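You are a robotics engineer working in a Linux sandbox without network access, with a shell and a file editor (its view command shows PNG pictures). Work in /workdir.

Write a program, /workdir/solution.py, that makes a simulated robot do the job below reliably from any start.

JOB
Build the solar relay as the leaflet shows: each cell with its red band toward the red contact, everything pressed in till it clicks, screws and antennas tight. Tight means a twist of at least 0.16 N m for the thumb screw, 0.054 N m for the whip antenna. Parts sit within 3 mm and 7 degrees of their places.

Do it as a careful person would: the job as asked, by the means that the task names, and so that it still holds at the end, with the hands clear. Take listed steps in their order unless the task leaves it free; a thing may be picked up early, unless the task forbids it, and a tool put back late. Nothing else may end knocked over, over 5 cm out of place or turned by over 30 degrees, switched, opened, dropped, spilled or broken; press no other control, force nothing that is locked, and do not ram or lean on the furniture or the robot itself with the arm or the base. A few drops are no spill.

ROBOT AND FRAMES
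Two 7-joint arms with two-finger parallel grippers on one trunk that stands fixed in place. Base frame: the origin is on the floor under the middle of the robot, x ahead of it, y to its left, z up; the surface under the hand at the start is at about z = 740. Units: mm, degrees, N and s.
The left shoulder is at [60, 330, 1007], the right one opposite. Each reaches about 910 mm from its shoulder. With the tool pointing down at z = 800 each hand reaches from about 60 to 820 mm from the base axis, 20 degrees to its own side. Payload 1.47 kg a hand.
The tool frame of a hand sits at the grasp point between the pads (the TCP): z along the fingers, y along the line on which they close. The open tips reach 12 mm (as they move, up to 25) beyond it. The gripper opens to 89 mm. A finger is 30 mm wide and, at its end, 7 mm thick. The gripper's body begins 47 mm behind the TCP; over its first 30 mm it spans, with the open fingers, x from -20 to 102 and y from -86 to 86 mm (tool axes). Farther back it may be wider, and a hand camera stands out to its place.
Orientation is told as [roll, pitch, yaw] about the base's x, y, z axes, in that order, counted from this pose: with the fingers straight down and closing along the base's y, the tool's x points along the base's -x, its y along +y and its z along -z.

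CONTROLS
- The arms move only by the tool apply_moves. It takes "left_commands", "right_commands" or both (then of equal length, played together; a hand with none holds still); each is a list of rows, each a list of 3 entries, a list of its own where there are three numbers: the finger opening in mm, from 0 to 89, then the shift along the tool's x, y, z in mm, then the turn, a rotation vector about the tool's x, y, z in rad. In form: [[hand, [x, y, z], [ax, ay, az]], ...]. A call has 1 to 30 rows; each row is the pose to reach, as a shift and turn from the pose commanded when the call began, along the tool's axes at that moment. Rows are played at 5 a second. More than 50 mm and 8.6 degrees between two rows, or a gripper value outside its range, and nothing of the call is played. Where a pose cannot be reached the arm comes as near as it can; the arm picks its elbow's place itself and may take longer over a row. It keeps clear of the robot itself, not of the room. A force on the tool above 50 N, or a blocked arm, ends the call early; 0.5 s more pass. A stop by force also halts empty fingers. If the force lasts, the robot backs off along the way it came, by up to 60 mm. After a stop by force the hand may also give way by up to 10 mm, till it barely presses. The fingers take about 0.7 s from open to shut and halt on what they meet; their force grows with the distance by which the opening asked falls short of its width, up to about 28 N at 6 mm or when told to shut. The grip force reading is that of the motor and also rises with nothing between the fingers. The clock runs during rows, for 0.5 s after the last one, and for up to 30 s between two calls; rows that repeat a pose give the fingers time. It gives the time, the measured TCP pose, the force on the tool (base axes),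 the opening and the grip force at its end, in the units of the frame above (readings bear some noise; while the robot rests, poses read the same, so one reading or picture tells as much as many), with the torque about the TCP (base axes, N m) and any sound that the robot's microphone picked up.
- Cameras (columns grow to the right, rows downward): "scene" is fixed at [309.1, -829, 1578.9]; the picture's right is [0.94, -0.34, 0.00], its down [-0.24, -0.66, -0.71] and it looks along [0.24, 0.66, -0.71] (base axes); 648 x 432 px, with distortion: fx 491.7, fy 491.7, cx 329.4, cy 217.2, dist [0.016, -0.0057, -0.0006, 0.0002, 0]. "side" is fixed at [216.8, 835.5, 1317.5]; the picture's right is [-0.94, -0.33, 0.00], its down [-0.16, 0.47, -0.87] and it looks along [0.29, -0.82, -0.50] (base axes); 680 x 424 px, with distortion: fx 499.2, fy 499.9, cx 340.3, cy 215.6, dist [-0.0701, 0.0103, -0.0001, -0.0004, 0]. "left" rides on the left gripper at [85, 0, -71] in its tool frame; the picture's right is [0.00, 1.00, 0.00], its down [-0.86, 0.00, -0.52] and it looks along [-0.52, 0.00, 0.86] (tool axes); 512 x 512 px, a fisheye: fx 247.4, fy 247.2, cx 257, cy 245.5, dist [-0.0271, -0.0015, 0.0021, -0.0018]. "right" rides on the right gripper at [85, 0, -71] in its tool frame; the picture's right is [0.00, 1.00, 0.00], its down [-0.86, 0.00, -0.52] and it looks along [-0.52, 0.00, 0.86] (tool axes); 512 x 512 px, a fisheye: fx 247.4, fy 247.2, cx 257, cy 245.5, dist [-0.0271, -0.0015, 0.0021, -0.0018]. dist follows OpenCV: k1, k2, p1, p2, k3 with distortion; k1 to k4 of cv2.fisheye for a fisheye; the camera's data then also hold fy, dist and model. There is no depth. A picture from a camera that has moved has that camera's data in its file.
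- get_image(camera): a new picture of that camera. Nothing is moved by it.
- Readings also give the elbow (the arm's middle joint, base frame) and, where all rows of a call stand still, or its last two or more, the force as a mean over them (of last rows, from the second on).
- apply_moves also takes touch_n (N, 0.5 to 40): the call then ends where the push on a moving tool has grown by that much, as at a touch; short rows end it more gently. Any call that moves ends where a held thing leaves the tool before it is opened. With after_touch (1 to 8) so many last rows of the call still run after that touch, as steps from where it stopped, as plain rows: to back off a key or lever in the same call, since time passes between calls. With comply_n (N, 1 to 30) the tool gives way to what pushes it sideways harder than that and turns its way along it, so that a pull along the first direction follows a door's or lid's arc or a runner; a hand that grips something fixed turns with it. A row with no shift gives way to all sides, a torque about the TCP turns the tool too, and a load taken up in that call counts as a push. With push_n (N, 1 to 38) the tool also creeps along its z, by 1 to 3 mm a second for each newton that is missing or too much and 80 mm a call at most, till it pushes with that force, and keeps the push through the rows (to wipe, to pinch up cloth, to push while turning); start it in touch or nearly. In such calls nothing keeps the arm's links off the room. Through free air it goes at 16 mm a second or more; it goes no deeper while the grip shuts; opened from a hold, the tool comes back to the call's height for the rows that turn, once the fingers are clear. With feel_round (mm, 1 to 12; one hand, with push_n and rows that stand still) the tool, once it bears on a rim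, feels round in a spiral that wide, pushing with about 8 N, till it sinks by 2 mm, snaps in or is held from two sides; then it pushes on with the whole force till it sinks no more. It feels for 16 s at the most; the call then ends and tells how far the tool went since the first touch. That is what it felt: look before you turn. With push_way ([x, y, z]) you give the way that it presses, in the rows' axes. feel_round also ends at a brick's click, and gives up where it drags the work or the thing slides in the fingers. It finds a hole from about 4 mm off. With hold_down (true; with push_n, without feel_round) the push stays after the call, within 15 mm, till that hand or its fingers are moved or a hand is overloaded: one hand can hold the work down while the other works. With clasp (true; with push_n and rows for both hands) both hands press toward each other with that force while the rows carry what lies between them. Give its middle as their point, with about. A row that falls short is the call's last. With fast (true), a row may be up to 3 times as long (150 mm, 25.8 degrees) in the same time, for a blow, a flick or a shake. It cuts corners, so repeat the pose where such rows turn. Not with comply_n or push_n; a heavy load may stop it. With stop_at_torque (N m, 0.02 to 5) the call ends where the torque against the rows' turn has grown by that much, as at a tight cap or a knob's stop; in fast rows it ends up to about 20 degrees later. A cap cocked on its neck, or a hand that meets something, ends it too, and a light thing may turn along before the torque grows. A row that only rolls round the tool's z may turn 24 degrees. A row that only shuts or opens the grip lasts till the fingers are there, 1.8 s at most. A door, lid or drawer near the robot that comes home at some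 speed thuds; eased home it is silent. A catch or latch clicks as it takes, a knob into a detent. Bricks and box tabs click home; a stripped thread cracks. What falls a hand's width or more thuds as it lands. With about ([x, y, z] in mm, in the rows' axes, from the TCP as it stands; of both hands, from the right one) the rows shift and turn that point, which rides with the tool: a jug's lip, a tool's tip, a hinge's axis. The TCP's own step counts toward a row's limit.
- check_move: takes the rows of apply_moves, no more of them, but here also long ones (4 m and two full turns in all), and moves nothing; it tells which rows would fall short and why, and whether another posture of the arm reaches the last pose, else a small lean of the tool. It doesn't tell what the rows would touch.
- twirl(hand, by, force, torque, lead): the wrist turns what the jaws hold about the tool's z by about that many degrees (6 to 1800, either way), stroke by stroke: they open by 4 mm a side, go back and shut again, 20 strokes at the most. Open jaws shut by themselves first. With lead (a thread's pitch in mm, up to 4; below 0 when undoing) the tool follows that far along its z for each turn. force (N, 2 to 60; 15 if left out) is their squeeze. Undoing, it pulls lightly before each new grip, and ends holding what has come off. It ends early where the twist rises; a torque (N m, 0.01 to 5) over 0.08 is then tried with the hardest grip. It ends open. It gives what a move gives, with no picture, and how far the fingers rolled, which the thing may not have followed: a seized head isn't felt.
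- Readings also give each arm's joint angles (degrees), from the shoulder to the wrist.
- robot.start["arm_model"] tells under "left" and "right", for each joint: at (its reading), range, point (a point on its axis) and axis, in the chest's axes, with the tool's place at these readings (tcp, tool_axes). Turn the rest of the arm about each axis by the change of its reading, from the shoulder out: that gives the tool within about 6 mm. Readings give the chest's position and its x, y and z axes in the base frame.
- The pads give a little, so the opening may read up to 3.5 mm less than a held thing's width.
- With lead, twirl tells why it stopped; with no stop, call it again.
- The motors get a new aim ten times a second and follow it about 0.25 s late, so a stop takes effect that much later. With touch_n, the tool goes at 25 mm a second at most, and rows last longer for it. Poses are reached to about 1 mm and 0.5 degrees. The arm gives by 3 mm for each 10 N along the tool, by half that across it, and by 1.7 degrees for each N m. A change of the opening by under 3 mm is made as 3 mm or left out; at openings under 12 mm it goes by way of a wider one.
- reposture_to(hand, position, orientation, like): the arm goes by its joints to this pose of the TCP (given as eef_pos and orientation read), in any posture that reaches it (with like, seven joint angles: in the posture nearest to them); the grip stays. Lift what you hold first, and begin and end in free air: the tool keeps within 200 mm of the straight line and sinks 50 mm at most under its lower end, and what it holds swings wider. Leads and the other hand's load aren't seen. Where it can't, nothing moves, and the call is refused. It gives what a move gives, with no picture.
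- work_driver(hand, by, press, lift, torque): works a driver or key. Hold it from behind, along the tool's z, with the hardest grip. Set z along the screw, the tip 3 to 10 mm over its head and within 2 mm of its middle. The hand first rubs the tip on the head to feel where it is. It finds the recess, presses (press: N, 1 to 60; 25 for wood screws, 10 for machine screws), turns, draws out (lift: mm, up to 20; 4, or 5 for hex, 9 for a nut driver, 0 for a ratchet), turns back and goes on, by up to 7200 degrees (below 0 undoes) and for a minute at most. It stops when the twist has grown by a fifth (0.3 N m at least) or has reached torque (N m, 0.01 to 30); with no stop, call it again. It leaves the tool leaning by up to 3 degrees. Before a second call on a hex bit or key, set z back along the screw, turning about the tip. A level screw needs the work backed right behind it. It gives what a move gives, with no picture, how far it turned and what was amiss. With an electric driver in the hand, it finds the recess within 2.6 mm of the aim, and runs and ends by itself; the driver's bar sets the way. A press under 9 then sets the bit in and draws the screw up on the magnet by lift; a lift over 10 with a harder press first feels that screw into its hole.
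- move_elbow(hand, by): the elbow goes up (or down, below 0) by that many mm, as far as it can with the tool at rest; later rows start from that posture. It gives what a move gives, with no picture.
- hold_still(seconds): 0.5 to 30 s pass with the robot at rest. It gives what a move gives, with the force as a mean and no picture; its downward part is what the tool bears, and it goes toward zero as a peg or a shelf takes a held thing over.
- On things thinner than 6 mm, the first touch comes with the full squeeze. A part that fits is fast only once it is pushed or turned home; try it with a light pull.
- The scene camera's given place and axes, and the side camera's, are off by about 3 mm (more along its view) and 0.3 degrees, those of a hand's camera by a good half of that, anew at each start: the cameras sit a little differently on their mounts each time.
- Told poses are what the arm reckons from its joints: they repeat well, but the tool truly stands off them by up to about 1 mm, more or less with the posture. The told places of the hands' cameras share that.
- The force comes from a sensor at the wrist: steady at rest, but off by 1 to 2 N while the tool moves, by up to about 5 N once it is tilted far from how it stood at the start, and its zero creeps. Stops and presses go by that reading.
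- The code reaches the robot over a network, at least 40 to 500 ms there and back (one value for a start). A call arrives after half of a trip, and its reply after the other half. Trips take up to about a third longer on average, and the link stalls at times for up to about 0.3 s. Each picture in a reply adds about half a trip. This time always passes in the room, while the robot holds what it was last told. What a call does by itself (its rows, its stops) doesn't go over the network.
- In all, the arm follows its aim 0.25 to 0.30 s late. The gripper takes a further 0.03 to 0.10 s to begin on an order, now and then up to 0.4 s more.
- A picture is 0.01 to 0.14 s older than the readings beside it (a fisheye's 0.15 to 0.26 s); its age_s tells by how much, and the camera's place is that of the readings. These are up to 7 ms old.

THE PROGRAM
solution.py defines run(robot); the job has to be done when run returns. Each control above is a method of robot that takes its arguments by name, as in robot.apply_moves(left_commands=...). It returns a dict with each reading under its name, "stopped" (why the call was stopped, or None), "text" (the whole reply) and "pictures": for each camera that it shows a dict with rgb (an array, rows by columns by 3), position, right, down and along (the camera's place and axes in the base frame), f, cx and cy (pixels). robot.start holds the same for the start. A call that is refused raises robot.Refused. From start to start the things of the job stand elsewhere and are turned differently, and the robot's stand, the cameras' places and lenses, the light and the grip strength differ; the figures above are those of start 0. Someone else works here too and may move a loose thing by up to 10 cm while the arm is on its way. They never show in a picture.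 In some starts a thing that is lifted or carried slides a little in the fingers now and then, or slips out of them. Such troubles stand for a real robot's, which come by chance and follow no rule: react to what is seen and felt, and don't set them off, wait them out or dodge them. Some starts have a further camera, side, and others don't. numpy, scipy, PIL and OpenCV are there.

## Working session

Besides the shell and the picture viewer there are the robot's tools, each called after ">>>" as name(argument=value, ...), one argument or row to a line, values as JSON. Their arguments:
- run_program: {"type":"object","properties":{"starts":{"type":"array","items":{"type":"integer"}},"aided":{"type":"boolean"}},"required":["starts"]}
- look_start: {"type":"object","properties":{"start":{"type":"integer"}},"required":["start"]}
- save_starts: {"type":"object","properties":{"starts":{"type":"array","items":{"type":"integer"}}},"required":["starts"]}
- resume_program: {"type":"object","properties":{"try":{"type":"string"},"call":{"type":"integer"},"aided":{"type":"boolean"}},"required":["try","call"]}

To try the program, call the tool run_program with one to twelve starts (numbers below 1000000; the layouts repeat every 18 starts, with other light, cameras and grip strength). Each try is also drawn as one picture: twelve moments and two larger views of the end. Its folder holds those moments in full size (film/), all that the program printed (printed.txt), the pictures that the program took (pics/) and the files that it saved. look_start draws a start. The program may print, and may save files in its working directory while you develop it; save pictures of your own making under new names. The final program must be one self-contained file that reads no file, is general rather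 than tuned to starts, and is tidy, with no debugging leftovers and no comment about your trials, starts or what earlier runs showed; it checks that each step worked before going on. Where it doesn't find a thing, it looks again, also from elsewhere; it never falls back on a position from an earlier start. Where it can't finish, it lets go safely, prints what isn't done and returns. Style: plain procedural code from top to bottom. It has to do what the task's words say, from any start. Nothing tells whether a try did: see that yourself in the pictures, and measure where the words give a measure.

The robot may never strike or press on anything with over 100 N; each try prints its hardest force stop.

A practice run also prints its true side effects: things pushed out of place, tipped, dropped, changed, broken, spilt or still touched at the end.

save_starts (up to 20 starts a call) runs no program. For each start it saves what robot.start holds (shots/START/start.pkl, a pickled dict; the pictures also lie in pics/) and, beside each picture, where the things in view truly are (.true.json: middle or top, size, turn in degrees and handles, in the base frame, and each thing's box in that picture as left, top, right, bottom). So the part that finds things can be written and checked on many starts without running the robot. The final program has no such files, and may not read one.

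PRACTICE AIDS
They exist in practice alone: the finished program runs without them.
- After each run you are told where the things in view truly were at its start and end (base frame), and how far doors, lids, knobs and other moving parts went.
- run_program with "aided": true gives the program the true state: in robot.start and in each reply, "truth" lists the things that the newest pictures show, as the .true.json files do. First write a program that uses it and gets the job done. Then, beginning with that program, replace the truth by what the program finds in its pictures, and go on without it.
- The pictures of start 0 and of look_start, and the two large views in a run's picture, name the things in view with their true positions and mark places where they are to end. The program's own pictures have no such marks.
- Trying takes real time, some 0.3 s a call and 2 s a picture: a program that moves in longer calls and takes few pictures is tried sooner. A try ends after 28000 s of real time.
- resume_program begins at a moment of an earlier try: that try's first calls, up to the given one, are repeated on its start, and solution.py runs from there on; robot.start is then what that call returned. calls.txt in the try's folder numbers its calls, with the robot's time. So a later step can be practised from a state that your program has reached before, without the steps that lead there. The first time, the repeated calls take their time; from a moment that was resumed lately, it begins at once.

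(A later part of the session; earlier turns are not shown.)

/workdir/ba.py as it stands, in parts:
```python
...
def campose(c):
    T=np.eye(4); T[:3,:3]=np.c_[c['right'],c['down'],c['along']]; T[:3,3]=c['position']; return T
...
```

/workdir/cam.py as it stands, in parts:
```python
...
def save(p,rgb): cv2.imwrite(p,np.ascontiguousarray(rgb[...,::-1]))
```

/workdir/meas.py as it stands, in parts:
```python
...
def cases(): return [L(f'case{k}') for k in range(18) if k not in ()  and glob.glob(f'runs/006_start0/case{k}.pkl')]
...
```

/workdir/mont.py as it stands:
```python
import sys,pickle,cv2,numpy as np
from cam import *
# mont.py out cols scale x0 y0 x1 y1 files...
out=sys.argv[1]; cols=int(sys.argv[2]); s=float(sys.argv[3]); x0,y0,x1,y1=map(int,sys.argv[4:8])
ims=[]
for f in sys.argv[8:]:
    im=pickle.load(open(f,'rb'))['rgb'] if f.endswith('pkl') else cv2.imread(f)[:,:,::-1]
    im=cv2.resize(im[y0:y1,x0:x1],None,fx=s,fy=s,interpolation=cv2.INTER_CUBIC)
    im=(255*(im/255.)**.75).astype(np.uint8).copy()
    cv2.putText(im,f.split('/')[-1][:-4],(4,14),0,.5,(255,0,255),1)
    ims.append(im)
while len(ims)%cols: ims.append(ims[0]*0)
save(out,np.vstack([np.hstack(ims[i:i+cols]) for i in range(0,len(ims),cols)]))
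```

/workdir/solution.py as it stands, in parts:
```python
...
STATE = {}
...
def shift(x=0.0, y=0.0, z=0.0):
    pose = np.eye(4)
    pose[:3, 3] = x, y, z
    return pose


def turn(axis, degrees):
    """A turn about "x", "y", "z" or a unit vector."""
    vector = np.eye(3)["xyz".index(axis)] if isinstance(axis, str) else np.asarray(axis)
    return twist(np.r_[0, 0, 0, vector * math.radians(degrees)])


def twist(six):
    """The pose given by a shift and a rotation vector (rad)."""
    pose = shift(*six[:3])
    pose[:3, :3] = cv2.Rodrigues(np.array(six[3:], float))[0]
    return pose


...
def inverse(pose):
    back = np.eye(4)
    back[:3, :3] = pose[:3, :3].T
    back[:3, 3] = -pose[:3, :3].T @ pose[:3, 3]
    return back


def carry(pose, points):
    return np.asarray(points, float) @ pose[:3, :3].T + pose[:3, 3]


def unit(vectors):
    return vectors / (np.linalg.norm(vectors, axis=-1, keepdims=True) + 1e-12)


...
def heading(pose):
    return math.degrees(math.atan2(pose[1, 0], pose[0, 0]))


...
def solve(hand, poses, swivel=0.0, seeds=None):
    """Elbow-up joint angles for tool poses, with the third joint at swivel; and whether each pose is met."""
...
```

View /workdir/v/a.png

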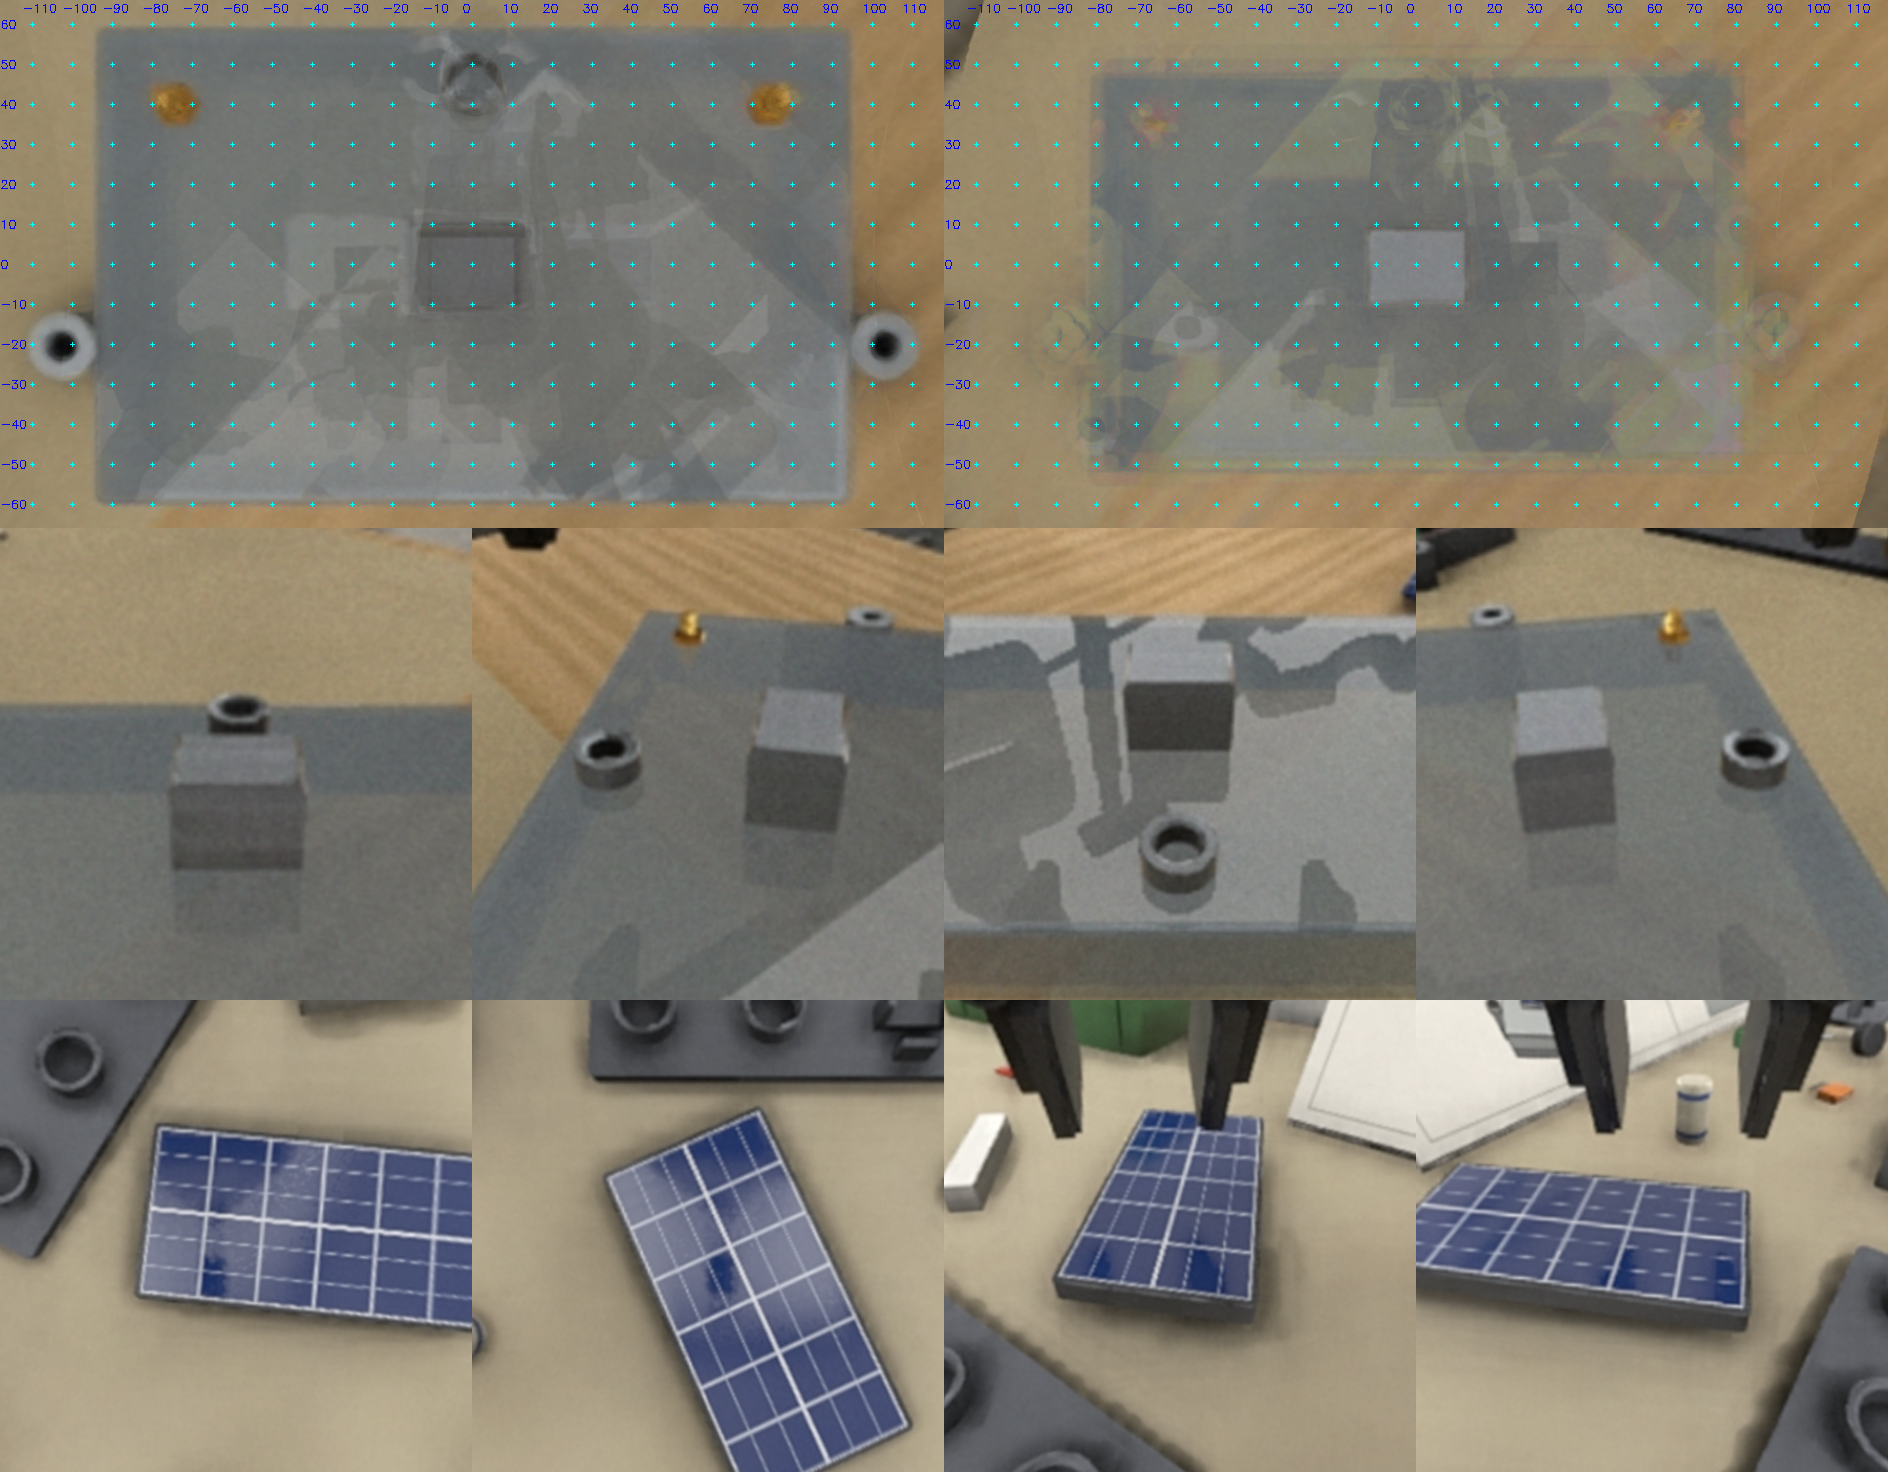

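```bash
cd /workdir
cat > src/30_shapes.py <<'E'


# ---------------------------------------------------------------- shapes

COLOURS = dict(
    wood=(196, 166, 124), mat=(172, 156, 118), paper=(205, 198, 182), black=(44, 43, 43), slate=(84, 85, 90),
    grey=(132, 134, 135), steel=(170, 165, 155), white=(215, 210, 198), cream=(205, 195, 168),
    brass=(170, 125, 48), yellow=(190, 165, 35), orange=(200, 108, 42), red=(165, 42, 38), purple=(92, 45, 122),
    blue=(42, 75, 128), navy=(45, 52, 98), teal=(52, 140, 128), green=(42, 100, 42), board=(35, 105, 58))
NAMES = list(COLOURS)
SIGHTS = unit(np.array([(math.cos(2.39996 * k) * math.sqrt(1 - z * z), math.sin(2.39996 * k) * math.sqrt(1 - z * z), z)
                        for k, z in enumerate(np.linspace(-0.99, 0.99, 120))]))


def prism(outline, low, high, colour, taper=1.0, flat=False, place=np.eye(4)):
    """A convex solid between two heights. A flat one is only print on a face."""
    outline = np.array(outline, float)
    middle = outline.mean(0)
    count = len(outline)
    foot = carry(place, np.c_[outline, np.full(count, low)])
    top = carry(place, np.c_[middle + (outline - middle) * taper, np.full(count, high)])
    sides = unit(np.cross(np.roll(foot, -1, 0) - foot, top - foot))
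    normals = np.r_[sides, [-place[:3, 2], place[:3, 2]]]
    offsets = (normals * np.r_[foot, foot[:1], top[:1]]).sum(1)
    return dict(foot=foot, top=top, normals=normals, offsets=offsets, colour=NAMES.index(colour), flat=flat)


def box(xs, ys, zs, colour, **more):
    return prism([(xs[0], ys[0]), (xs[1], ys[0]), (xs[1], ys[1]), (xs[0], ys[1])], *zs, colour, **more)


def block(x, y, length, width, zs, colour, **more):
    return box((x - length / 2, x + length / 2), (y - width / 2, y + width / 2), zs, colour, **more)


def rod(x, y, diameter, zs, colour, **more):
    angles = np.arange(20) * math.pi / 10
    return prism(np.c_[x + diameter * 0.504 * np.cos(angles), y + diameter * 0.504 * np.sin(angles)], *zs, colour, **more)


def label(x, y, length, width, z, colour):
    return block(x, y, length, width, (z - 0.1, z + 0.1), colour, flat=True)


def hole(x, y, diameter, z, colour="black"):
    return rod(x, y, diameter, (z - 0.1, z + 0.1), colour, flat=True)


def shape(solids):
    """Solids stacked for casting rays and measuring distances."""
    corners = np.concatenate([np.r_[solid["foot"], solid["top"]] for solid in solids])
    middle = (corners.min(0) + corners.max(0)) / 2
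    return dict(solids=solids, corners=corners, middle=middle, radius=np.linalg.norm(corners - middle, axis=1).max(),
                normals=np.concatenate([solid["normals"] for solid in solids]),
                offsets=np.concatenate([solid["offsets"] for solid in solids]),
                starts=np.cumsum([0] + [len(solid["offsets"]) for solid in solids[:-1]]),
                colours=np.array([solid["colour"] for solid in solids]))


def cast(model, origins, ways):
    """For rays in the model's frame: the distance to the first solid and that solid's index."""
    along = (ways @ model["normals"].T).astype(np.float32)
    along[along == 0] = 1e-9
    steps = (model["offsets"] - origins @ model["normals"].T).astype(np.float32) / along
    enter = np.maximum.reduceat(np.where(along < 0, steps, -np.inf), model["starts"], axis=1)
    leave = np.minimum.reduceat(np.where(along > 0, steps, np.inf), model["starts"], axis=1)
    enter[(enter > leave) | (leave < 0)] = np.inf
    return enter.min(1), enter.argmin(1)


def distance(model, points):
    """About how far points in the model's frame lie outside it; below 0 inside."""
    heights = points @ model["normals"].T - model["offsets"]
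    return np.maximum.reduceat(heights, model["starts"], axis=1).min(1)


def spread(start, end, pitch):
    count = max(1, round(np.linalg.norm(end - start) / pitch))
    return start + (end - start) * ((np.arange(count) + 0.5) / count)[:, None]


def edges_of(solids, pitch):
    """Points on the solids' edges: place, direction, the normals of both faces, the solid's index."""
    rows = []
    for index, solid in enumerate(solids):
        foot, top, normals = solid["foot"], solid["top"], solid["normals"]
        for k in range(len(foot)):
            lines = [(top[k - 1], top[k], k - 1, -1)]
            if not solid["flat"]:
                lines += [(foot[k - 1], foot[k], k - 1, -2), (foot[k], top[k], k - 1, k)]
            for start, end, one, other in lines:
                for point in spread(start, end, pitch):
                    rows.append(np.r_[point, unit(end - start), normals[one % len(foot)], normals[other], index])
    return np.array(rows)


def skin_of(model, count):
    """Evenly strewn points on the outer surface: place, colour, and the area that each shows along every sight."""
    faces = []
    for solid in model["solids"]:
        foot, top = solid["foot"], solid["top"]
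        for k in range(len(foot)):
            faces += [(foot[k - 1], foot[k], top[k]), (foot[k - 1], top[k], top[k - 1]),
                      (top.mean(0), top[k - 1], top[k]), (foot.mean(0), foot[k], foot[k - 1])]
    faces = np.array(faces)
    normals = np.cross(faces[:, 1] - faces[:, 0], faces[:, 2] - faces[:, 0]) / 2
    areas = np.cumsum(np.linalg.norm(normals, axis=1))
    picks = np.searchsorted(areas, (np.arange(count) + 0.5) / count * areas[-1])
    root, share = np.sqrt(np.arange(count) * 0.7548777 % 1), np.arange(count) * 0.5698403 % 1
    points = (np.c_[1 - root, root * (1 - share), root * share][:, :, None] * faces[picks]).sum(1)
    normals = unit(normals[picks])
    depth, first = cast(model, points + 0.5 * normals, -normals)
    outer = depth > 0.45
    points, normals, first = points[outer], normals[outer], first[outer]
    shown = [np.maximum(normals @ sight, 0) * np.isinf(cast(model, points + 0.3 * normals, np.tile(sight, (len(points), 1)))[0])
             for sight in SIGHTS]
    return dict(points=points, colours=model["colours"][first], shown=np.array(shown) * areas[-1] / count)


def model_of(solids, pitch=2.5, count=700):
    model = shape(solids)
    model["edges"] = edges_of(solids, pitch)
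    model["skin"] = skin_of(model, count)
    return model
E
cat > src/35_things.py <<'E'


# ---------------------------------------------------------------- the things' measures

SOCKETS = dict(radio=(23.5, 27), position=(69.5, 27), charger=(23.5, -27), sensor=(69.5, -27))
CELL_BAYS = (-68, -30)
KEEPER_POSTS = ((-49, 23), (-49, -23))
RINGS = ((-11, 44), (-11, -44))
FUSE_SLOT = (-49, -49)
EARS = ((-103, -20), (103, -20))
JACKS = ((-75, 40), (75, 40))
VENT = (0, 45)


def module(colour, can, can_colour, height):
    return [block(0, 0, 15, 8, (0, 7), "black"), block(0, 0, 28, 32, (7, 8.6), colour),
            block(0, 0, *can, (8.6, height), can_colour)]


def case_solids():
    solids = [block(0, 0, 190, 120, (0, 4), "slate"), box((3, 88), (-50, 50), (4, 8.5), "board")]
    for side in (-1, 1):
        solids += [block(0, side * 58.5, 190, 3, (4, 20), "slate"), block(side * 93.5, 0, 3, 114, (4, 20), "slate")]
        solids += [rod(end * 88.5, side * 53.5, 6, (4, 27), "slate") for end in (-1, 1)]
    for x, y in EARS:
        solids += [rod(x, y, 17, (0, 20), "grey"), hole(x, y, 5.5, 20)]
    for x, y in RINGS:
        solids += [rod(x, y, 22, (4, 15.5), "white"), hole(x, y, 17, 15.5, "slate")]
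    for x in CELL_BAYS:
        solids += [label(x, 11, 14, 14, 4, "red"), label(x, -11, 14, 14, 4, "black"), label(x, -7.5, 10, 5, 4.1, "white"),
                   block(x, 35.5, 18, 5, (4, 27), "red"), block(x, -35.5, 18, 5, (4, 27), "black")]
        solids += [block(x, y, 24, 9, (4, 12), "black") for y in (-23, 23)]
    for x, y in KEEPER_POSTS:
        solids += [block(x, y, 11, 10, (4, 28), "black"), block(x, y, 6, 6, (28, 36), "black")]
    for x, y in SOCKETS.values():
        solids += [block(x, y, 19, 12, (8.5, 15), "black")]
    return solids + [block(*FUSE_SLOT, 23, 9, (4, 18), "black")]


def lid_solids():
    solids = [block(0, 0, 190, 120, (0, 30), "grey"), block(0, 0, 24, 18, (30, 50), "grey"),
              rod(*VENT, 16, (30, 36.5), "grey"), hole(*VENT, 10.5, 36.5)]
    for x, y in EARS:
        solids += [rod(x, y, 17, (0, 30), "grey"), hole(x, y, 6.5, 30)]
    for x, y in JACKS:
        solids += [rod(x, y, 10, (30, 32), "brass"), rod(x, y, 6, (32, 38), "brass")]
    return solids


def all_solids():
    return dict(
        case=case_solids(), lid=lid_solids(),
        radio=module("blue", (17, 17), "steel", 19), position=module("purple", (17, 17), "steel", 19),
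        charger=module("red", (16, 16), "black", 20), sensor=module("yellow", (13, 18), "steel", 20),
        cell=[rod(0, 0, 18, (-32.5, -19), "teal"), rod(0, 0, 18, (-19, -12), "black"), rod(0, 0, 18, (-12, 12), "teal"),
              rod(0, 0, 18, (12, 19), "red"), rod(0, 0, 18, (19, 32.5), "teal"),
              hole(0, 0, 13, 32.5, "steel"), hole(0, 0, 13, -32.5, "steel")],
        fuse=[block(0, 0, 17, 3, (0, 7), "steel"), block(0, 0, 19, 6, (7, 20), "orange")],
        capsule=[rod(0, 0, 16, (0, 4), "cream"), rod(0, 0, 16, (4, 6.5), "blue"), rod(0, 0, 16, (6.5, 22), "cream"),
                 rod(0, 0, 16, (22, 24.5), "blue"), rod(0, 0, 16, (24.5, 30), "cream")],
        keeper=[block(0, 0, 62, 13, (0, 12), "white")],
        screw=[rod(0, 0, 5, (0, 38), "steel"), rod(0, 0, 12, (38, 40), "steel"), rod(0, 0, 23, (40, 52), "black")],
        vent=[rod(0, 0, 10, (0, 6), "green"), rod(0, 0, 19, (6, 18), "green")],
        panel=[block(0, 0, 30, 24, (0, 12), "black"), block(0, 0, 110, 56, (12, 20), "black"), label(0, 0, 107, 53, 20, "navy")],
        antenna=[rod(0, 0, 14, (0, 7), "brass"), rod(0, 0, 13, (7, 32), "black"), rod(0, 0, 10.5, (32, 97), "black", taper=0.85)],
        rack=[block(0, 0, 50, 220, (0, 6), "slate"), rod(0, 88, 11, (6, 50), "slate"), rod(0, 44, 11, (6, 50), "slate"),
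              rod(0, 0, 14, (6, 13), "slate")],
        tray=[block(0, 0, 140, 200, (0, 6), "slate")],
    )


def tips(opening):
    """How far the fingertips stand beyond the TCP."""
    return math.sqrt(55 ** 2 - (opening / 2 - 9) ** 2) - 30


def finger_solids(opening):
    """The ends of both fingers in the tool frame."""
    end, inner = tips(opening), opening / 2
    solids = []
    for side in (np.eye(4), turn("z", 180)):
        solids += [box((-15, 15), (inner, inner + 7), (end - 42, end), "black", place=side),
                   box((-9, 9), (inner + 7, inner + 13), (end - 42, end - 12), "black", place=side)]
    return solids


def hand_solids(opening):
    end, inner = tips(opening), opening / 2
    solids = finger_solids(opening)
    for side in (np.eye(4), turn("z", 180)):
        solids += [box((-15, 15), (inner, inner + 20), (end - 70, end - 36), "black", place=side),
                   box((-8, 8), (inner + 20, 59 + 0.32 * opening), (end - 95, end - 45), "black", place=side)]
    return solids + [box((-27, 30), (-53, 53), (-80, -44), "white"), box((-38, 38), (-54, 54), (-260, -80), "white"),
                     box((-59, -38), (-22, 22), (-120, -80), "black")]
E
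cat > src/40_vision.py <<'E'


# ---------------------------------------------------------------- pictures

MOUNT = shift(85, 0, -71) @ turn("y", -31.1) @ turn("z", 90)


def colour_tables():
    """For each colour, how well each of 32^3 pixel values fits it in some light."""
    cube = (np.indices((32, 32, 32)).reshape(3, -1).T * 8 + 4).astype(np.float32)
    tables = []
    for name, colour in COLOURS.items():
        dim, bright, sheen = LIGHT.get(name, (0.55, 1.2, 45))
        best = np.full(len(cube), np.inf, np.float32)
        for light in np.linspace(dim, bright, 12):
            for white in np.linspace(0, sheen, 4):
                off = cube - np.minimum(np.array(colour) * light + white, 252).astype(np.float32)
                level = off.mean(1, keepdims=True)
                best = np.minimum(best, ((off - level) ** 2).sum(1) / 9 ** 2 + level[:, 0] ** 2 / 9 ** 2)
        tables.append(np.exp(-best / 2))
    return np.array(tables)


LIGHT = dict(wood=(0.6, 1.15, 0), mat=(0.55, 1.2, 0), black=(0.3, 1.35, 0), slate=(0.6, 1.35, 0), grey=(0.7, 1.3, 0),
             steel=(0.6, 1.4, 0), white=(0.7, 1.2, 0), cream=(0.7, 1.2, 0), paper=(0.8, 1.2, 0), brass=(0.5, 1.4, 10))


def bins(rgb):
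    levels = np.clip(rgb, 0, 255).astype(np.int32) >> 3
    return levels[..., 0] * 1024 + levels[..., 1] * 32 + levels[..., 2]


def pixels(view, points):
    """Where points in the camera's frame show in its fisheye picture."""
    x, y, z = points[..., 0], points[..., 1], points[..., 2]
    off = np.sqrt(x * x + y * y) + 1e-9
    angle = np.arctan2(off, z)
    square = angle * angle
    k = view["dist"]
    scale = angle * (1 + square * (k[0] + square * (k[1] + square * (k[2] + square * k[3])))) / off
    return np.stack([view["cx"] + view["f"] * x * scale, view["cy"] + view["fy"] * y * scale], -1)


def rays(view, places):
    """The directions in the camera's frame that pixels look along."""
    x, y = (places[..., 0] - view["cx"]) / view["f"], (places[..., 1] - view["cy"]) / view["fy"]
    bent = np.hypot(x, y) + 1e-9
    angle, k = bent, view["dist"]
    for _ in range(5):
        square = angle * angle
        angle = bent / (1 + square * (k[0] + square * (k[1] + square * (k[2] + square * k[3]))))
    return np.stack([x / bent * np.sin(angle), y / bent * np.sin(angle), np.cos(angle)], -1)


def sample(image, places):
    flat = places.reshape(len(places), -1, 2).astype(np.float32)
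    values = cv2.remap(image, flat[..., 0], flat[..., 1], cv2.INTER_LINEAR, borderMode=cv2.BORDER_REPLICATE)
    return values.reshape(places.shape[:-1] + image.shape[2:])


def framed(view, places):
    return np.hypot(places[..., 0] - 255.5, places[..., 1] - 255.5) < 246


def covered(view, points, screens):
    """Which points (camera frame) lie behind the screens, a list of (model, pose in the base frame)."""
    hidden = np.zeros(len(points), bool)
    ranges = np.linalg.norm(points, axis=1)
    for model, pose in screens:
        local = inverse(pose) @ view["camera"]
        ways = (points / ranges[:, None]) @ local[:3, :3].T
        middle = model["middle"] - local[:3, 3]
        near = ~hidden & (middle @ middle - np.maximum(ways @ middle, 0) ** 2 < model["radius"] ** 2)
        if near.any():
            hidden[near] = cast(model, local[:3, 3], ways[near])[0] < ranges[near] - 1.0
    return hidden


def outline(view, model, pose, screens):
    """The model's edge points that show: model points, pixels, normals there, and the colours on both sides."""
    edges = model["edges"]
    seen = inverse(view["camera"]) @ pose
    eye = inverse(seen)[:3, 3]
    sights = unit(eye - edges[:, :3])
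    one, other = (edges[:, 6:9] * sights).sum(1), (edges[:, 9:12] * sights).sum(1)
    sharp = (edges[:, 6:9] * edges[:, 9:12]).sum(1) < 0.7
    keep = (one * other < 0) | (sharp & (np.minimum(one, other) > 0))
    keep &= np.abs((edges[:, 3:6] * sights).sum(1)) < 0.93
    edges = edges[keep & framed(view, pixels(view, carry(seen, edges[:, :3])))]
    points = carry(seen, edges[:, :3])
    edges = edges[~covered(view, points + 0.6 * unit(points), [(model, pose)])
                  & ~covered(view, points, screens + [view["hand"]])]
    points = carry(seen, edges[:, :3])
    places = pixels(view, points)
    normals = unit(pixels(view, carry(seen, edges[:, :3] + 0.1 * edges[:, 3:6])) - places)[:, ::-1] * [1, -1]
    sides, keep = [], np.ones(len(edges), bool)
    for sign in (-1, 1):
        beside = rays(view, places + sign * 1.3 * normals)
        depth, first = cast(model, eye, beside @ seen[:3, :3])
        sides.append(np.where(np.isinf(depth), -1, model["colours"][first]))
        beside = rays(view, places + sign * 2.5 * normals)
        keep &= ~covered(view, beside * np.linalg.norm(points, axis=1, keepdims=True), [view["hand"]])
    keep &= (sides[0] >= 0) | (sides[1] >= 0)
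    return dict(points=edges[keep, :3], places=places[keep], normals=normals[keep], before=sides[0][keep],
                after=sides[1][keep], solid=edges[keep, 12].astype(int))


def match_edges(view, model, pose, reach, screens):
    """Looks across each edge point, up to reach pixels, for the step in colour that the model expects."""
    found = outline(view, model, pose, screens)
    found["view"] = view
    count = len(found["points"])
    if count == 0:
        return dict(found, targets=np.zeros((0, 2)), weights=np.zeros(0), offsets=np.zeros(0), worth=np.zeros(0))
    steps = np.arange(-reach - 1.5, reach + 1.6, 0.5)
    lines = found["places"][:, None] + steps[:, None] * found["normals"][:, None]
    along = found["normals"][:, None, ::-1] * [1, -1]
    profile = sum(sample(view["image"], lines + side * along) for side in (-1, 0, 1)) / 3
    slope = np.linalg.norm(profile[:, 2:] - profile[:, :-2], axis=2) / (0.5 + profile[:, 1:-1].mean(2) / 240)
    kinds = bins(profile)
    before, after = found["before"][:, None], found["after"][:, None]
    fit_before = np.where(before >= 0, STATE["tables"][before, kinds[:, :-6]], 1 - 0.5 * STATE["tables"][after, kinds[:, :-6]])
    fit_after = np.where(after >= 0, STATE["tables"][after, kinds[:, 6:]], 1 - 0.5 * STATE["tables"][before, kinds[:, 6:]])
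    here, left, right = slope[:, 2:-2], slope[:, 1:-3], slope[:, 3:-1]
    scores = (here >= left) * (here >= right) * np.maximum(here - 5, 0) / (here + 15) * (0.2 + 0.8 * fit_before) * (0.2 + 0.8 * fit_after)
    best = np.arange(count), (scores / (1 + (steps[3:-3] / reach) ** 2)).argmax(1)
    bend = np.maximum(2 * here[best] - left[best] - right[best], 1e-3)
    found["offsets"] = steps[3:-3][best[1]] + np.clip(0.25 * (right[best] - left[best]) / bend, -0.25, 0.25)
    found["targets"] = found["places"] + found["offsets"][:, None] * found["normals"]
    found["worth"] = np.where(found["before"] == found["after"], 0.3, 1.0)
    found["weights"] = scores[best] * found["worth"]
    return found


def misses(found, seen):
    """Pixel distances of the matched edges when the model stands at seen in the camera's frame."""
    return ((pixels(found["view"], carry(seen, found["points"])) - found["targets"]) * found["normals"]).sum(1)


def adjust(residuals, weights, start, leeway, width):
    """Robust least squares; leeway says how far each value may be from 0."""
    values = np.array(start, float)
    for _ in range(4):
        now = residuals(values)
        slopes = np.array([(residuals(values + step) - now) / 1e-3 for step in np.diag(leeway) * 1e-3]).T
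        trust = weights / (1 + (now / width) ** 2) ** 2
        values -= leeway * np.linalg.solve(slopes.T @ (trust[:, None] * slopes) + np.eye(len(values)),
                                           slopes.T @ (trust * now) + values / leeway)
    return values


def fit(views, model, pose, leeway, reaches=(6, 4, 2.5, 1.5), screens=(), axes=np.eye(4)):
    """Moves the model till its edges lie on the pictures' edges. Leeway: mm and degrees along and about the axes.

    Gives the pose and the share of the model's edges that the pictures bear out."""
    pivot = shift(*carry(pose, model["middle"]))
    pivot[:3, :3] = axes[:3, :3]
    local = inverse(pivot) @ pose
    leeway = np.r_[leeway[:3], np.radians(leeway[3:])]
    values = np.zeros(6)
    for reach in reaches:
        founds = [match_edges(view, model, pivot @ twist(values) @ local, reach, list(screens)) for view in views]
        frames = [inverse(view["camera"]) @ pivot for view in views]

        def residuals(six):
            moved = twist(six) @ local
            return np.concatenate([misses(found, frame @ moved) for found, frame in zip(founds, frames)])

        weights = np.concatenate([found["weights"] for found in founds])
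        values = adjust(residuals, weights, values, leeway, 0.6 * reach)
    worth = np.concatenate([found["worth"] for found in founds])
    support = (np.minimum(weights / 0.4, worth) * np.exp(-residuals(values) ** 2 / 1.2)).sum() / (worth.sum() + 5)
    return pivot @ twist(values) @ local, support
E
cat > off.py <<'E'
import glob,pickle,time,sys
for f in sorted(glob.glob('/workdir/src/*.py')): exec(compile(open(f).read(),f,'exec'))
import meas; from meas import sheet,save
STATE['tables']=colour_tables()
def mk(c,opening=None,gain=1):
    v={k:c[k] for k in ('f','fy','cx','cy','dist')}; v['camera']=meas.campose(c); v['image']=(c['rgb']*gain).astype(np.float32)
    v['tool']=c['tool']; v['opening']=c['opening']; v['hand']=(shape(hand_solids(c['opening'])),c['tool']); return v
def draw(view,model,pose,s=4,reach=3,screens=(),size=None,gam=.7):
    f=match_edges(view,model,pose,reach,list(screens))
    c=pixels(view,carry(inverse(view['camera'])@pose,model['corners'])); lo=np.clip(c.min(0)-8,0,500).astype(int); hi=np.clip(c.max(0)+8,10,511).astype(int)
    if size:
        m=(lo+hi)//2; r=max(hi-lo)//2; s=size/(2*r); lo=m-r; hi=m+r
    im=cv2.warpAffine(view['image'],np.array([[s,0,-lo[0]*s],[0,s,-lo[1]*s]],float),(size,size) if size else tuple(((hi-lo)*s).astype(int)),flags=cv2.INTER_CUBIC)
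    im=(255*(np.clip(im,0,255)/255)**gam).astype(np.uint8)
    for p,t,w in zip(f['places'],f['targets'],f['weights']):
        a,b=((p-lo)*s*16).astype(int),((t-lo)*s*16).astype(int)
        if w>.1: cv2.line(im,tuple(a),tuple(b),(0,255,0),1,cv2.LINE_AA,4)
        cv2.circle(im,tuple(a),14,(255,0,255),-1,cv2.LINE_AA,4)
    return im
def dims(views,model,pose,which=None,reach=3,poses=None):
    poses=poses or [pose]*len(views)
    F=[match_edges(v,model,p,reach,[]) for v,p in zip(views,poses)]
    for i,so in enumerate(model['solids']):
        if which and i not in which: continue
        c=np.r_[so['foot'],so['top']]; lo,hi=c.min(0),c.max(0)
        def res(x):
            out=[]
            for f,p in zip(F,poses):
                m=f['solid']==i; t=(f['points'][m]-lo)/(hi-lo)
                if so['flat']: t[:,2]=1
                g={k:f[k][m] for k in ('targets','normals')}; g['view']=f['view']; g['points']=f['points'][m]+(1-t)*x[:3]+t*x[3:]
                out.append(misses(g,inverse(f['view']['camera'])@p))
            return np.concatenate(out)
        w=np.concatenate([f['weights'][f['solid']==i] for f in F])
        if w.sum()<1: continue
        x=adjust(res,w,np.zeros(6),np.full(6,1.5),1.5); x=adjust(res,w,x,np.full(6,1.5),.8); a,b=lo+x[:3],hi+x[3:]
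        print(f"{i:2d} {NAMES[so['colour']]:6s} mid {(a+b)[0]/2:6.1f} {(a+b)[1]/2:6.1f} size {(b-a)[0]:5.1f} {(b-a)[1]:5.1f} z {a[2]:5.1f} {b[2]:5.1f} | d {x.round(1)} w {w.sum():.0f}")
def colours(views,model,pose):
    out={}
    for v in views:
        seen=inverse(v['camera'])@pose; sk=model['skin']; k=np.argmax(SIGHTS@unit(inverse(seen)[:3,3]-model['middle']))
        P=carry(seen,sk['points']); m=(sk['shown'][k]>.3*sk['shown'].max())&~covered(v,P,[v['hand']])
        if not m.any(): continue
        for c,p in zip(sk['colours'][m],sample(v['image'],pixels(v,P[m]))): out.setdefault(c,[]).append(p)
    for c,p in out.items():
        p=np.array(p); p=p[np.argsort(p.sum(1))]; n=len(p)
        print('   ',NAMES[c],n,[p[int(n*a):int(n*b)+1].mean(0).round().astype(int).tolist() for a,b in ((.05,.2),(.4,.6),(.8,.95))],'fit',STATE['tables'][c,bins(p)].mean().round(2))
E
cat > t.py <<'E'
from off import *
t=time.time(); M={k:model_of(v) for k,v in all_solids().items()}; print(time.time()-t)
V=[mk(c) for c in meas.cases()]
t=time.time(); P,s=fit(V,M['case'],meas.CASE,[5,5,2,1,1,3]); print(time.time()-t,s,P[:3,3],heading(P),P[:3,2])
dims(V,M['case'],P); colours(V,M['case'],P)
save('v/a.png',draw(V[0],M['case'],P,4))
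E
python3 t.py
```

```text
0.8699777126312256
2.564298629760742 0.2576444915635308 [ 578.40087474 -104.65722702  739.20075045] -90.91414233016383 [ 0.00852312 -0.00786629  0.99993274]
 0 slate  mid   -0.3    0.2 size 189.0 119.5 z  -0.3   4.5 | d [ 0.3  0.4 -0.3 -0.8 -0.   0.5] w 46
 1 board  mid   44.3    0.0 size  84.2  96.2 z   7.5   9.8 | d [-0.7  1.9  3.5 -1.6 -1.9  1.3] w 374
 2 slate  mid   -0.6  -58.7 size 188.8   3.1 z   4.0  19.7 | d [ 0.  -0.2  0.  -1.1 -0.1 -0.3] w 213
 3 slate  mid  -93.6   -0.0 size   3.1 114.0 z   4.2  19.2 | d [-0.2 -0.   0.2 -0.1  0.  -0.8] w 155
 4 slate  mid  -88.1  -53.4 size   5.2   4.4 z   4.0  25.2 | d [ 0.9  0.9  0.  -0.  -0.7 -1.8] w 37
 5 slate  mid   88.3  -53.7 size   5.8   4.7 z   4.0  25.8 | d [-0.1  0.5  0.  -0.4 -0.8 -1.2] w 50
 6 slate  mid   -0.1   59.0 size 189.7   2.8 z   3.7  18.8 | d [ 0.1  0.6 -0.3 -0.2  0.4 -1.2] w 382
 7 slate  mid   92.8    0.0 size   1.0 114.0 z   4.5  19.8 | d [ 0.3  0.   0.5 -1.7 -0.  -0.2] w 257
 8 slate  mid  -88.3   53.1 size   5.3   5.1 z   4.3  25.9 | d [ 0.6  0.1  0.3 -0.1 -0.9 -1.1] w 53
 9 slate  mid   88.6   53.4 size   5.8   5.6 z   4.3  26.2 | d [ 0.2  0.2  0.3 -0.1 -0.3 -0.8] w 60
10 grey   mid -103.1  -20.2 size  17.8  17.8 z  -0.1  20.1 | d [-0.4 -0.5 -0.1  0.2  0.2  0.1] w 137
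11 black  mid -103.2  -20.2 size   5.3   5.2 z  19.9  19.3 | d [-0.   0.   0.  -0.3 -0.4 -0.8] w 176
12 grey   mid  103.2  -20.3 size  18.0  18.0 z  -0.1  21.0 | d [-0.3 -0.7 -0.1  0.6  0.2  1. ] w 112
13 black  mid  103.0  -20.1 size   5.3   5.1 z  19.9  20.7 | d [ 0.1  0.1  0.  -0.1 -0.3  0.6] w 172
14 white  mid  -11.0   44.0 size  22.5  22.3 z   4.9  16.9 | d [-0.2 -0.1  0.9  0.1  0.1  1.4] w 100
15 slate  mid  -11.0   43.9 size  16.7  16.7 z  15.4  16.1 | d [ 0.2  0.1  0.  -0.3 -0.4  0.5] w 116
16 white  mid  -11.1  -44.2 size  22.3  22.3 z   4.2  16.4 | d [-0.1 -0.3  0.2  0.  -0.1  0.9] w 94
17 slate  mid  -11.0  -44.2 size  16.7  16.6 z  15.4  15.4 | d [ 0.2  0.1  0.  -0.2 -0.4 -0.2] w 116
18 red    mid  -68.0   11.1 size  13.7  14.0 z   3.9   4.4 | d [ 0.2  0.1  0.  -0.1  0.2  0.3] w 59
19 black  mid  -68.0  -11.1 size  13.6  14.1 z   3.9   4.3 | d [ 0.2 -0.1  0.  -0.2 -0.1  0.2] w 129
20 white  mid  -68.1   -7.4 size  10.0   4.7 z   4.0   4.3 | d [-0.1  0.3  0.  -0.1 -0.   0.1] w 82
21 red    mid  -68.1   35.8 size  18.1   5.9 z   4.3  26.3 | d [-0.1 -0.1  0.3  0.   0.8 -0.7] w 77
22 black  mid  -68.0  -36.2 size  18.0   5.7 z   4.1  26.1 | d [ 0.  -1.1  0.1 -0.  -0.4 -0.9] w 109
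23 black  mid  -68.3  -22.3 size  24.1   7.9 z   3.8  12.1 | d [-0.3  1.3 -0.2 -0.3  0.2  0.1] w 92
24 black  mid  -68.2   22.1 size  24.2   7.9 z   4.6  12.4 | d [-0.3 -0.3  0.6 -0.1 -1.4  0.4] w 94
25 red    mid  -29.9   11.1 size  13.7  14.0 z   3.9   4.7 | d [ 0.2  0.1  0.  -0.1  0.1  0.6] w 76
26 black  mid  -30.0  -11.3 size  13.6  14.4 z   3.9   4.5 | d [ 0.2 -0.5  0.  -0.1 -0.1  0.4] w 162
27 white  mid  -30.0   -7.3 size  10.0   4.8 z   4.0   4.5 | d [-0.   0.3  0.   0.   0.   0.3] w 109
28 red    mid  -30.1   35.9 size  18.3   5.9 z   4.1  26.3 | d [-0.2 -0.   0.1  0.   0.9 -0.7] w 86
29 black  mid  -30.1  -36.1 size  17.7   5.7 z   3.9  26.4 | d [ 0.  -1.  -0.1 -0.3 -0.3 -0.6] w 125
30 black  mid  -29.7  -22.2 size  24.0   7.9 z   4.4  12.7 | d [0.3 1.4 0.4 0.3 0.3 0.7] w 158
31 black  mid  -29.9   22.2 size  24.6   8.0 z   4.9  13.0 | d [-0.2 -0.3  0.9  0.4 -1.3  1. ] w 153
32 black  mid  -49.1   21.9 size  10.2   9.6 z   4.5  27.3 | d [ 0.3 -0.9  0.5 -0.5 -1.3 -0.7] w 133
33 black  mid  -49.3   22.3 size   5.7   5.2 z  27.9  35.7 | d [-0.1 -0.3 -0.1 -0.4 -1.1 -0.3] w 32
34 black  mid  -49.1  -22.3 size   9.9   9.8 z   3.9  26.9 | d [ 0.5  0.8 -0.1 -0.6  0.6 -1.1] w 123
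35 black  mid  -48.9  -22.6 size   5.3   5.4 z  27.6  35.9 | d [ 0.5  0.7 -0.4 -0.2  0.1 -0.1] w 34
36 black  mid   23.0   26.2 size  20.1  13.2 z   9.6  16.4 | d [-1.  -1.4  1.1  0.  -0.2  1.4] w 109
37 black  mid   68.7   27.1 size  19.9  13.7 z   8.6  15.1 | d [-1.2 -0.8  0.1 -0.3  0.9  0.1] w 76
38 black  mid   23.0  -26.1 size  20.4  10.3 z   8.4  15.8 | d [-1.2  1.8 -0.1  0.2  0.1  0.8] w 86
39 black  mid   69.7  -26.2 size  19.7  11.9 z   9.0  15.2 | d [-0.1  0.8  0.5  0.6  0.7  0.2] w 87
40 black  mid  -49.0  -48.1 size  22.4   8.0 z   4.3  17.9 | d [ 0.3  1.4  0.3 -0.3  0.5 -0.1] w 134
    slate 1279 [[30, 30, 29], [78, 72, 70], [134, 117, 112]] fit 0.41
    board 757 [[30, 56, 42], [54, 90, 66], [98, 122, 97]] fit 0.43
    grey 102 [[49, 62, 53], [118, 114, 113], [146, 146, 147]] fit 0.57
    black 445 [[16, 16, 14], [36, 37, 34], [74, 69, 58]] fit 0.72
    white 44 [[38, 41, 35], [79, 77, 74], [178, 174, 168]] fit 0.3
    red 72 [[65, 38, 38], [137, 68, 66], [185, 176, 169]] fit 0.34
```

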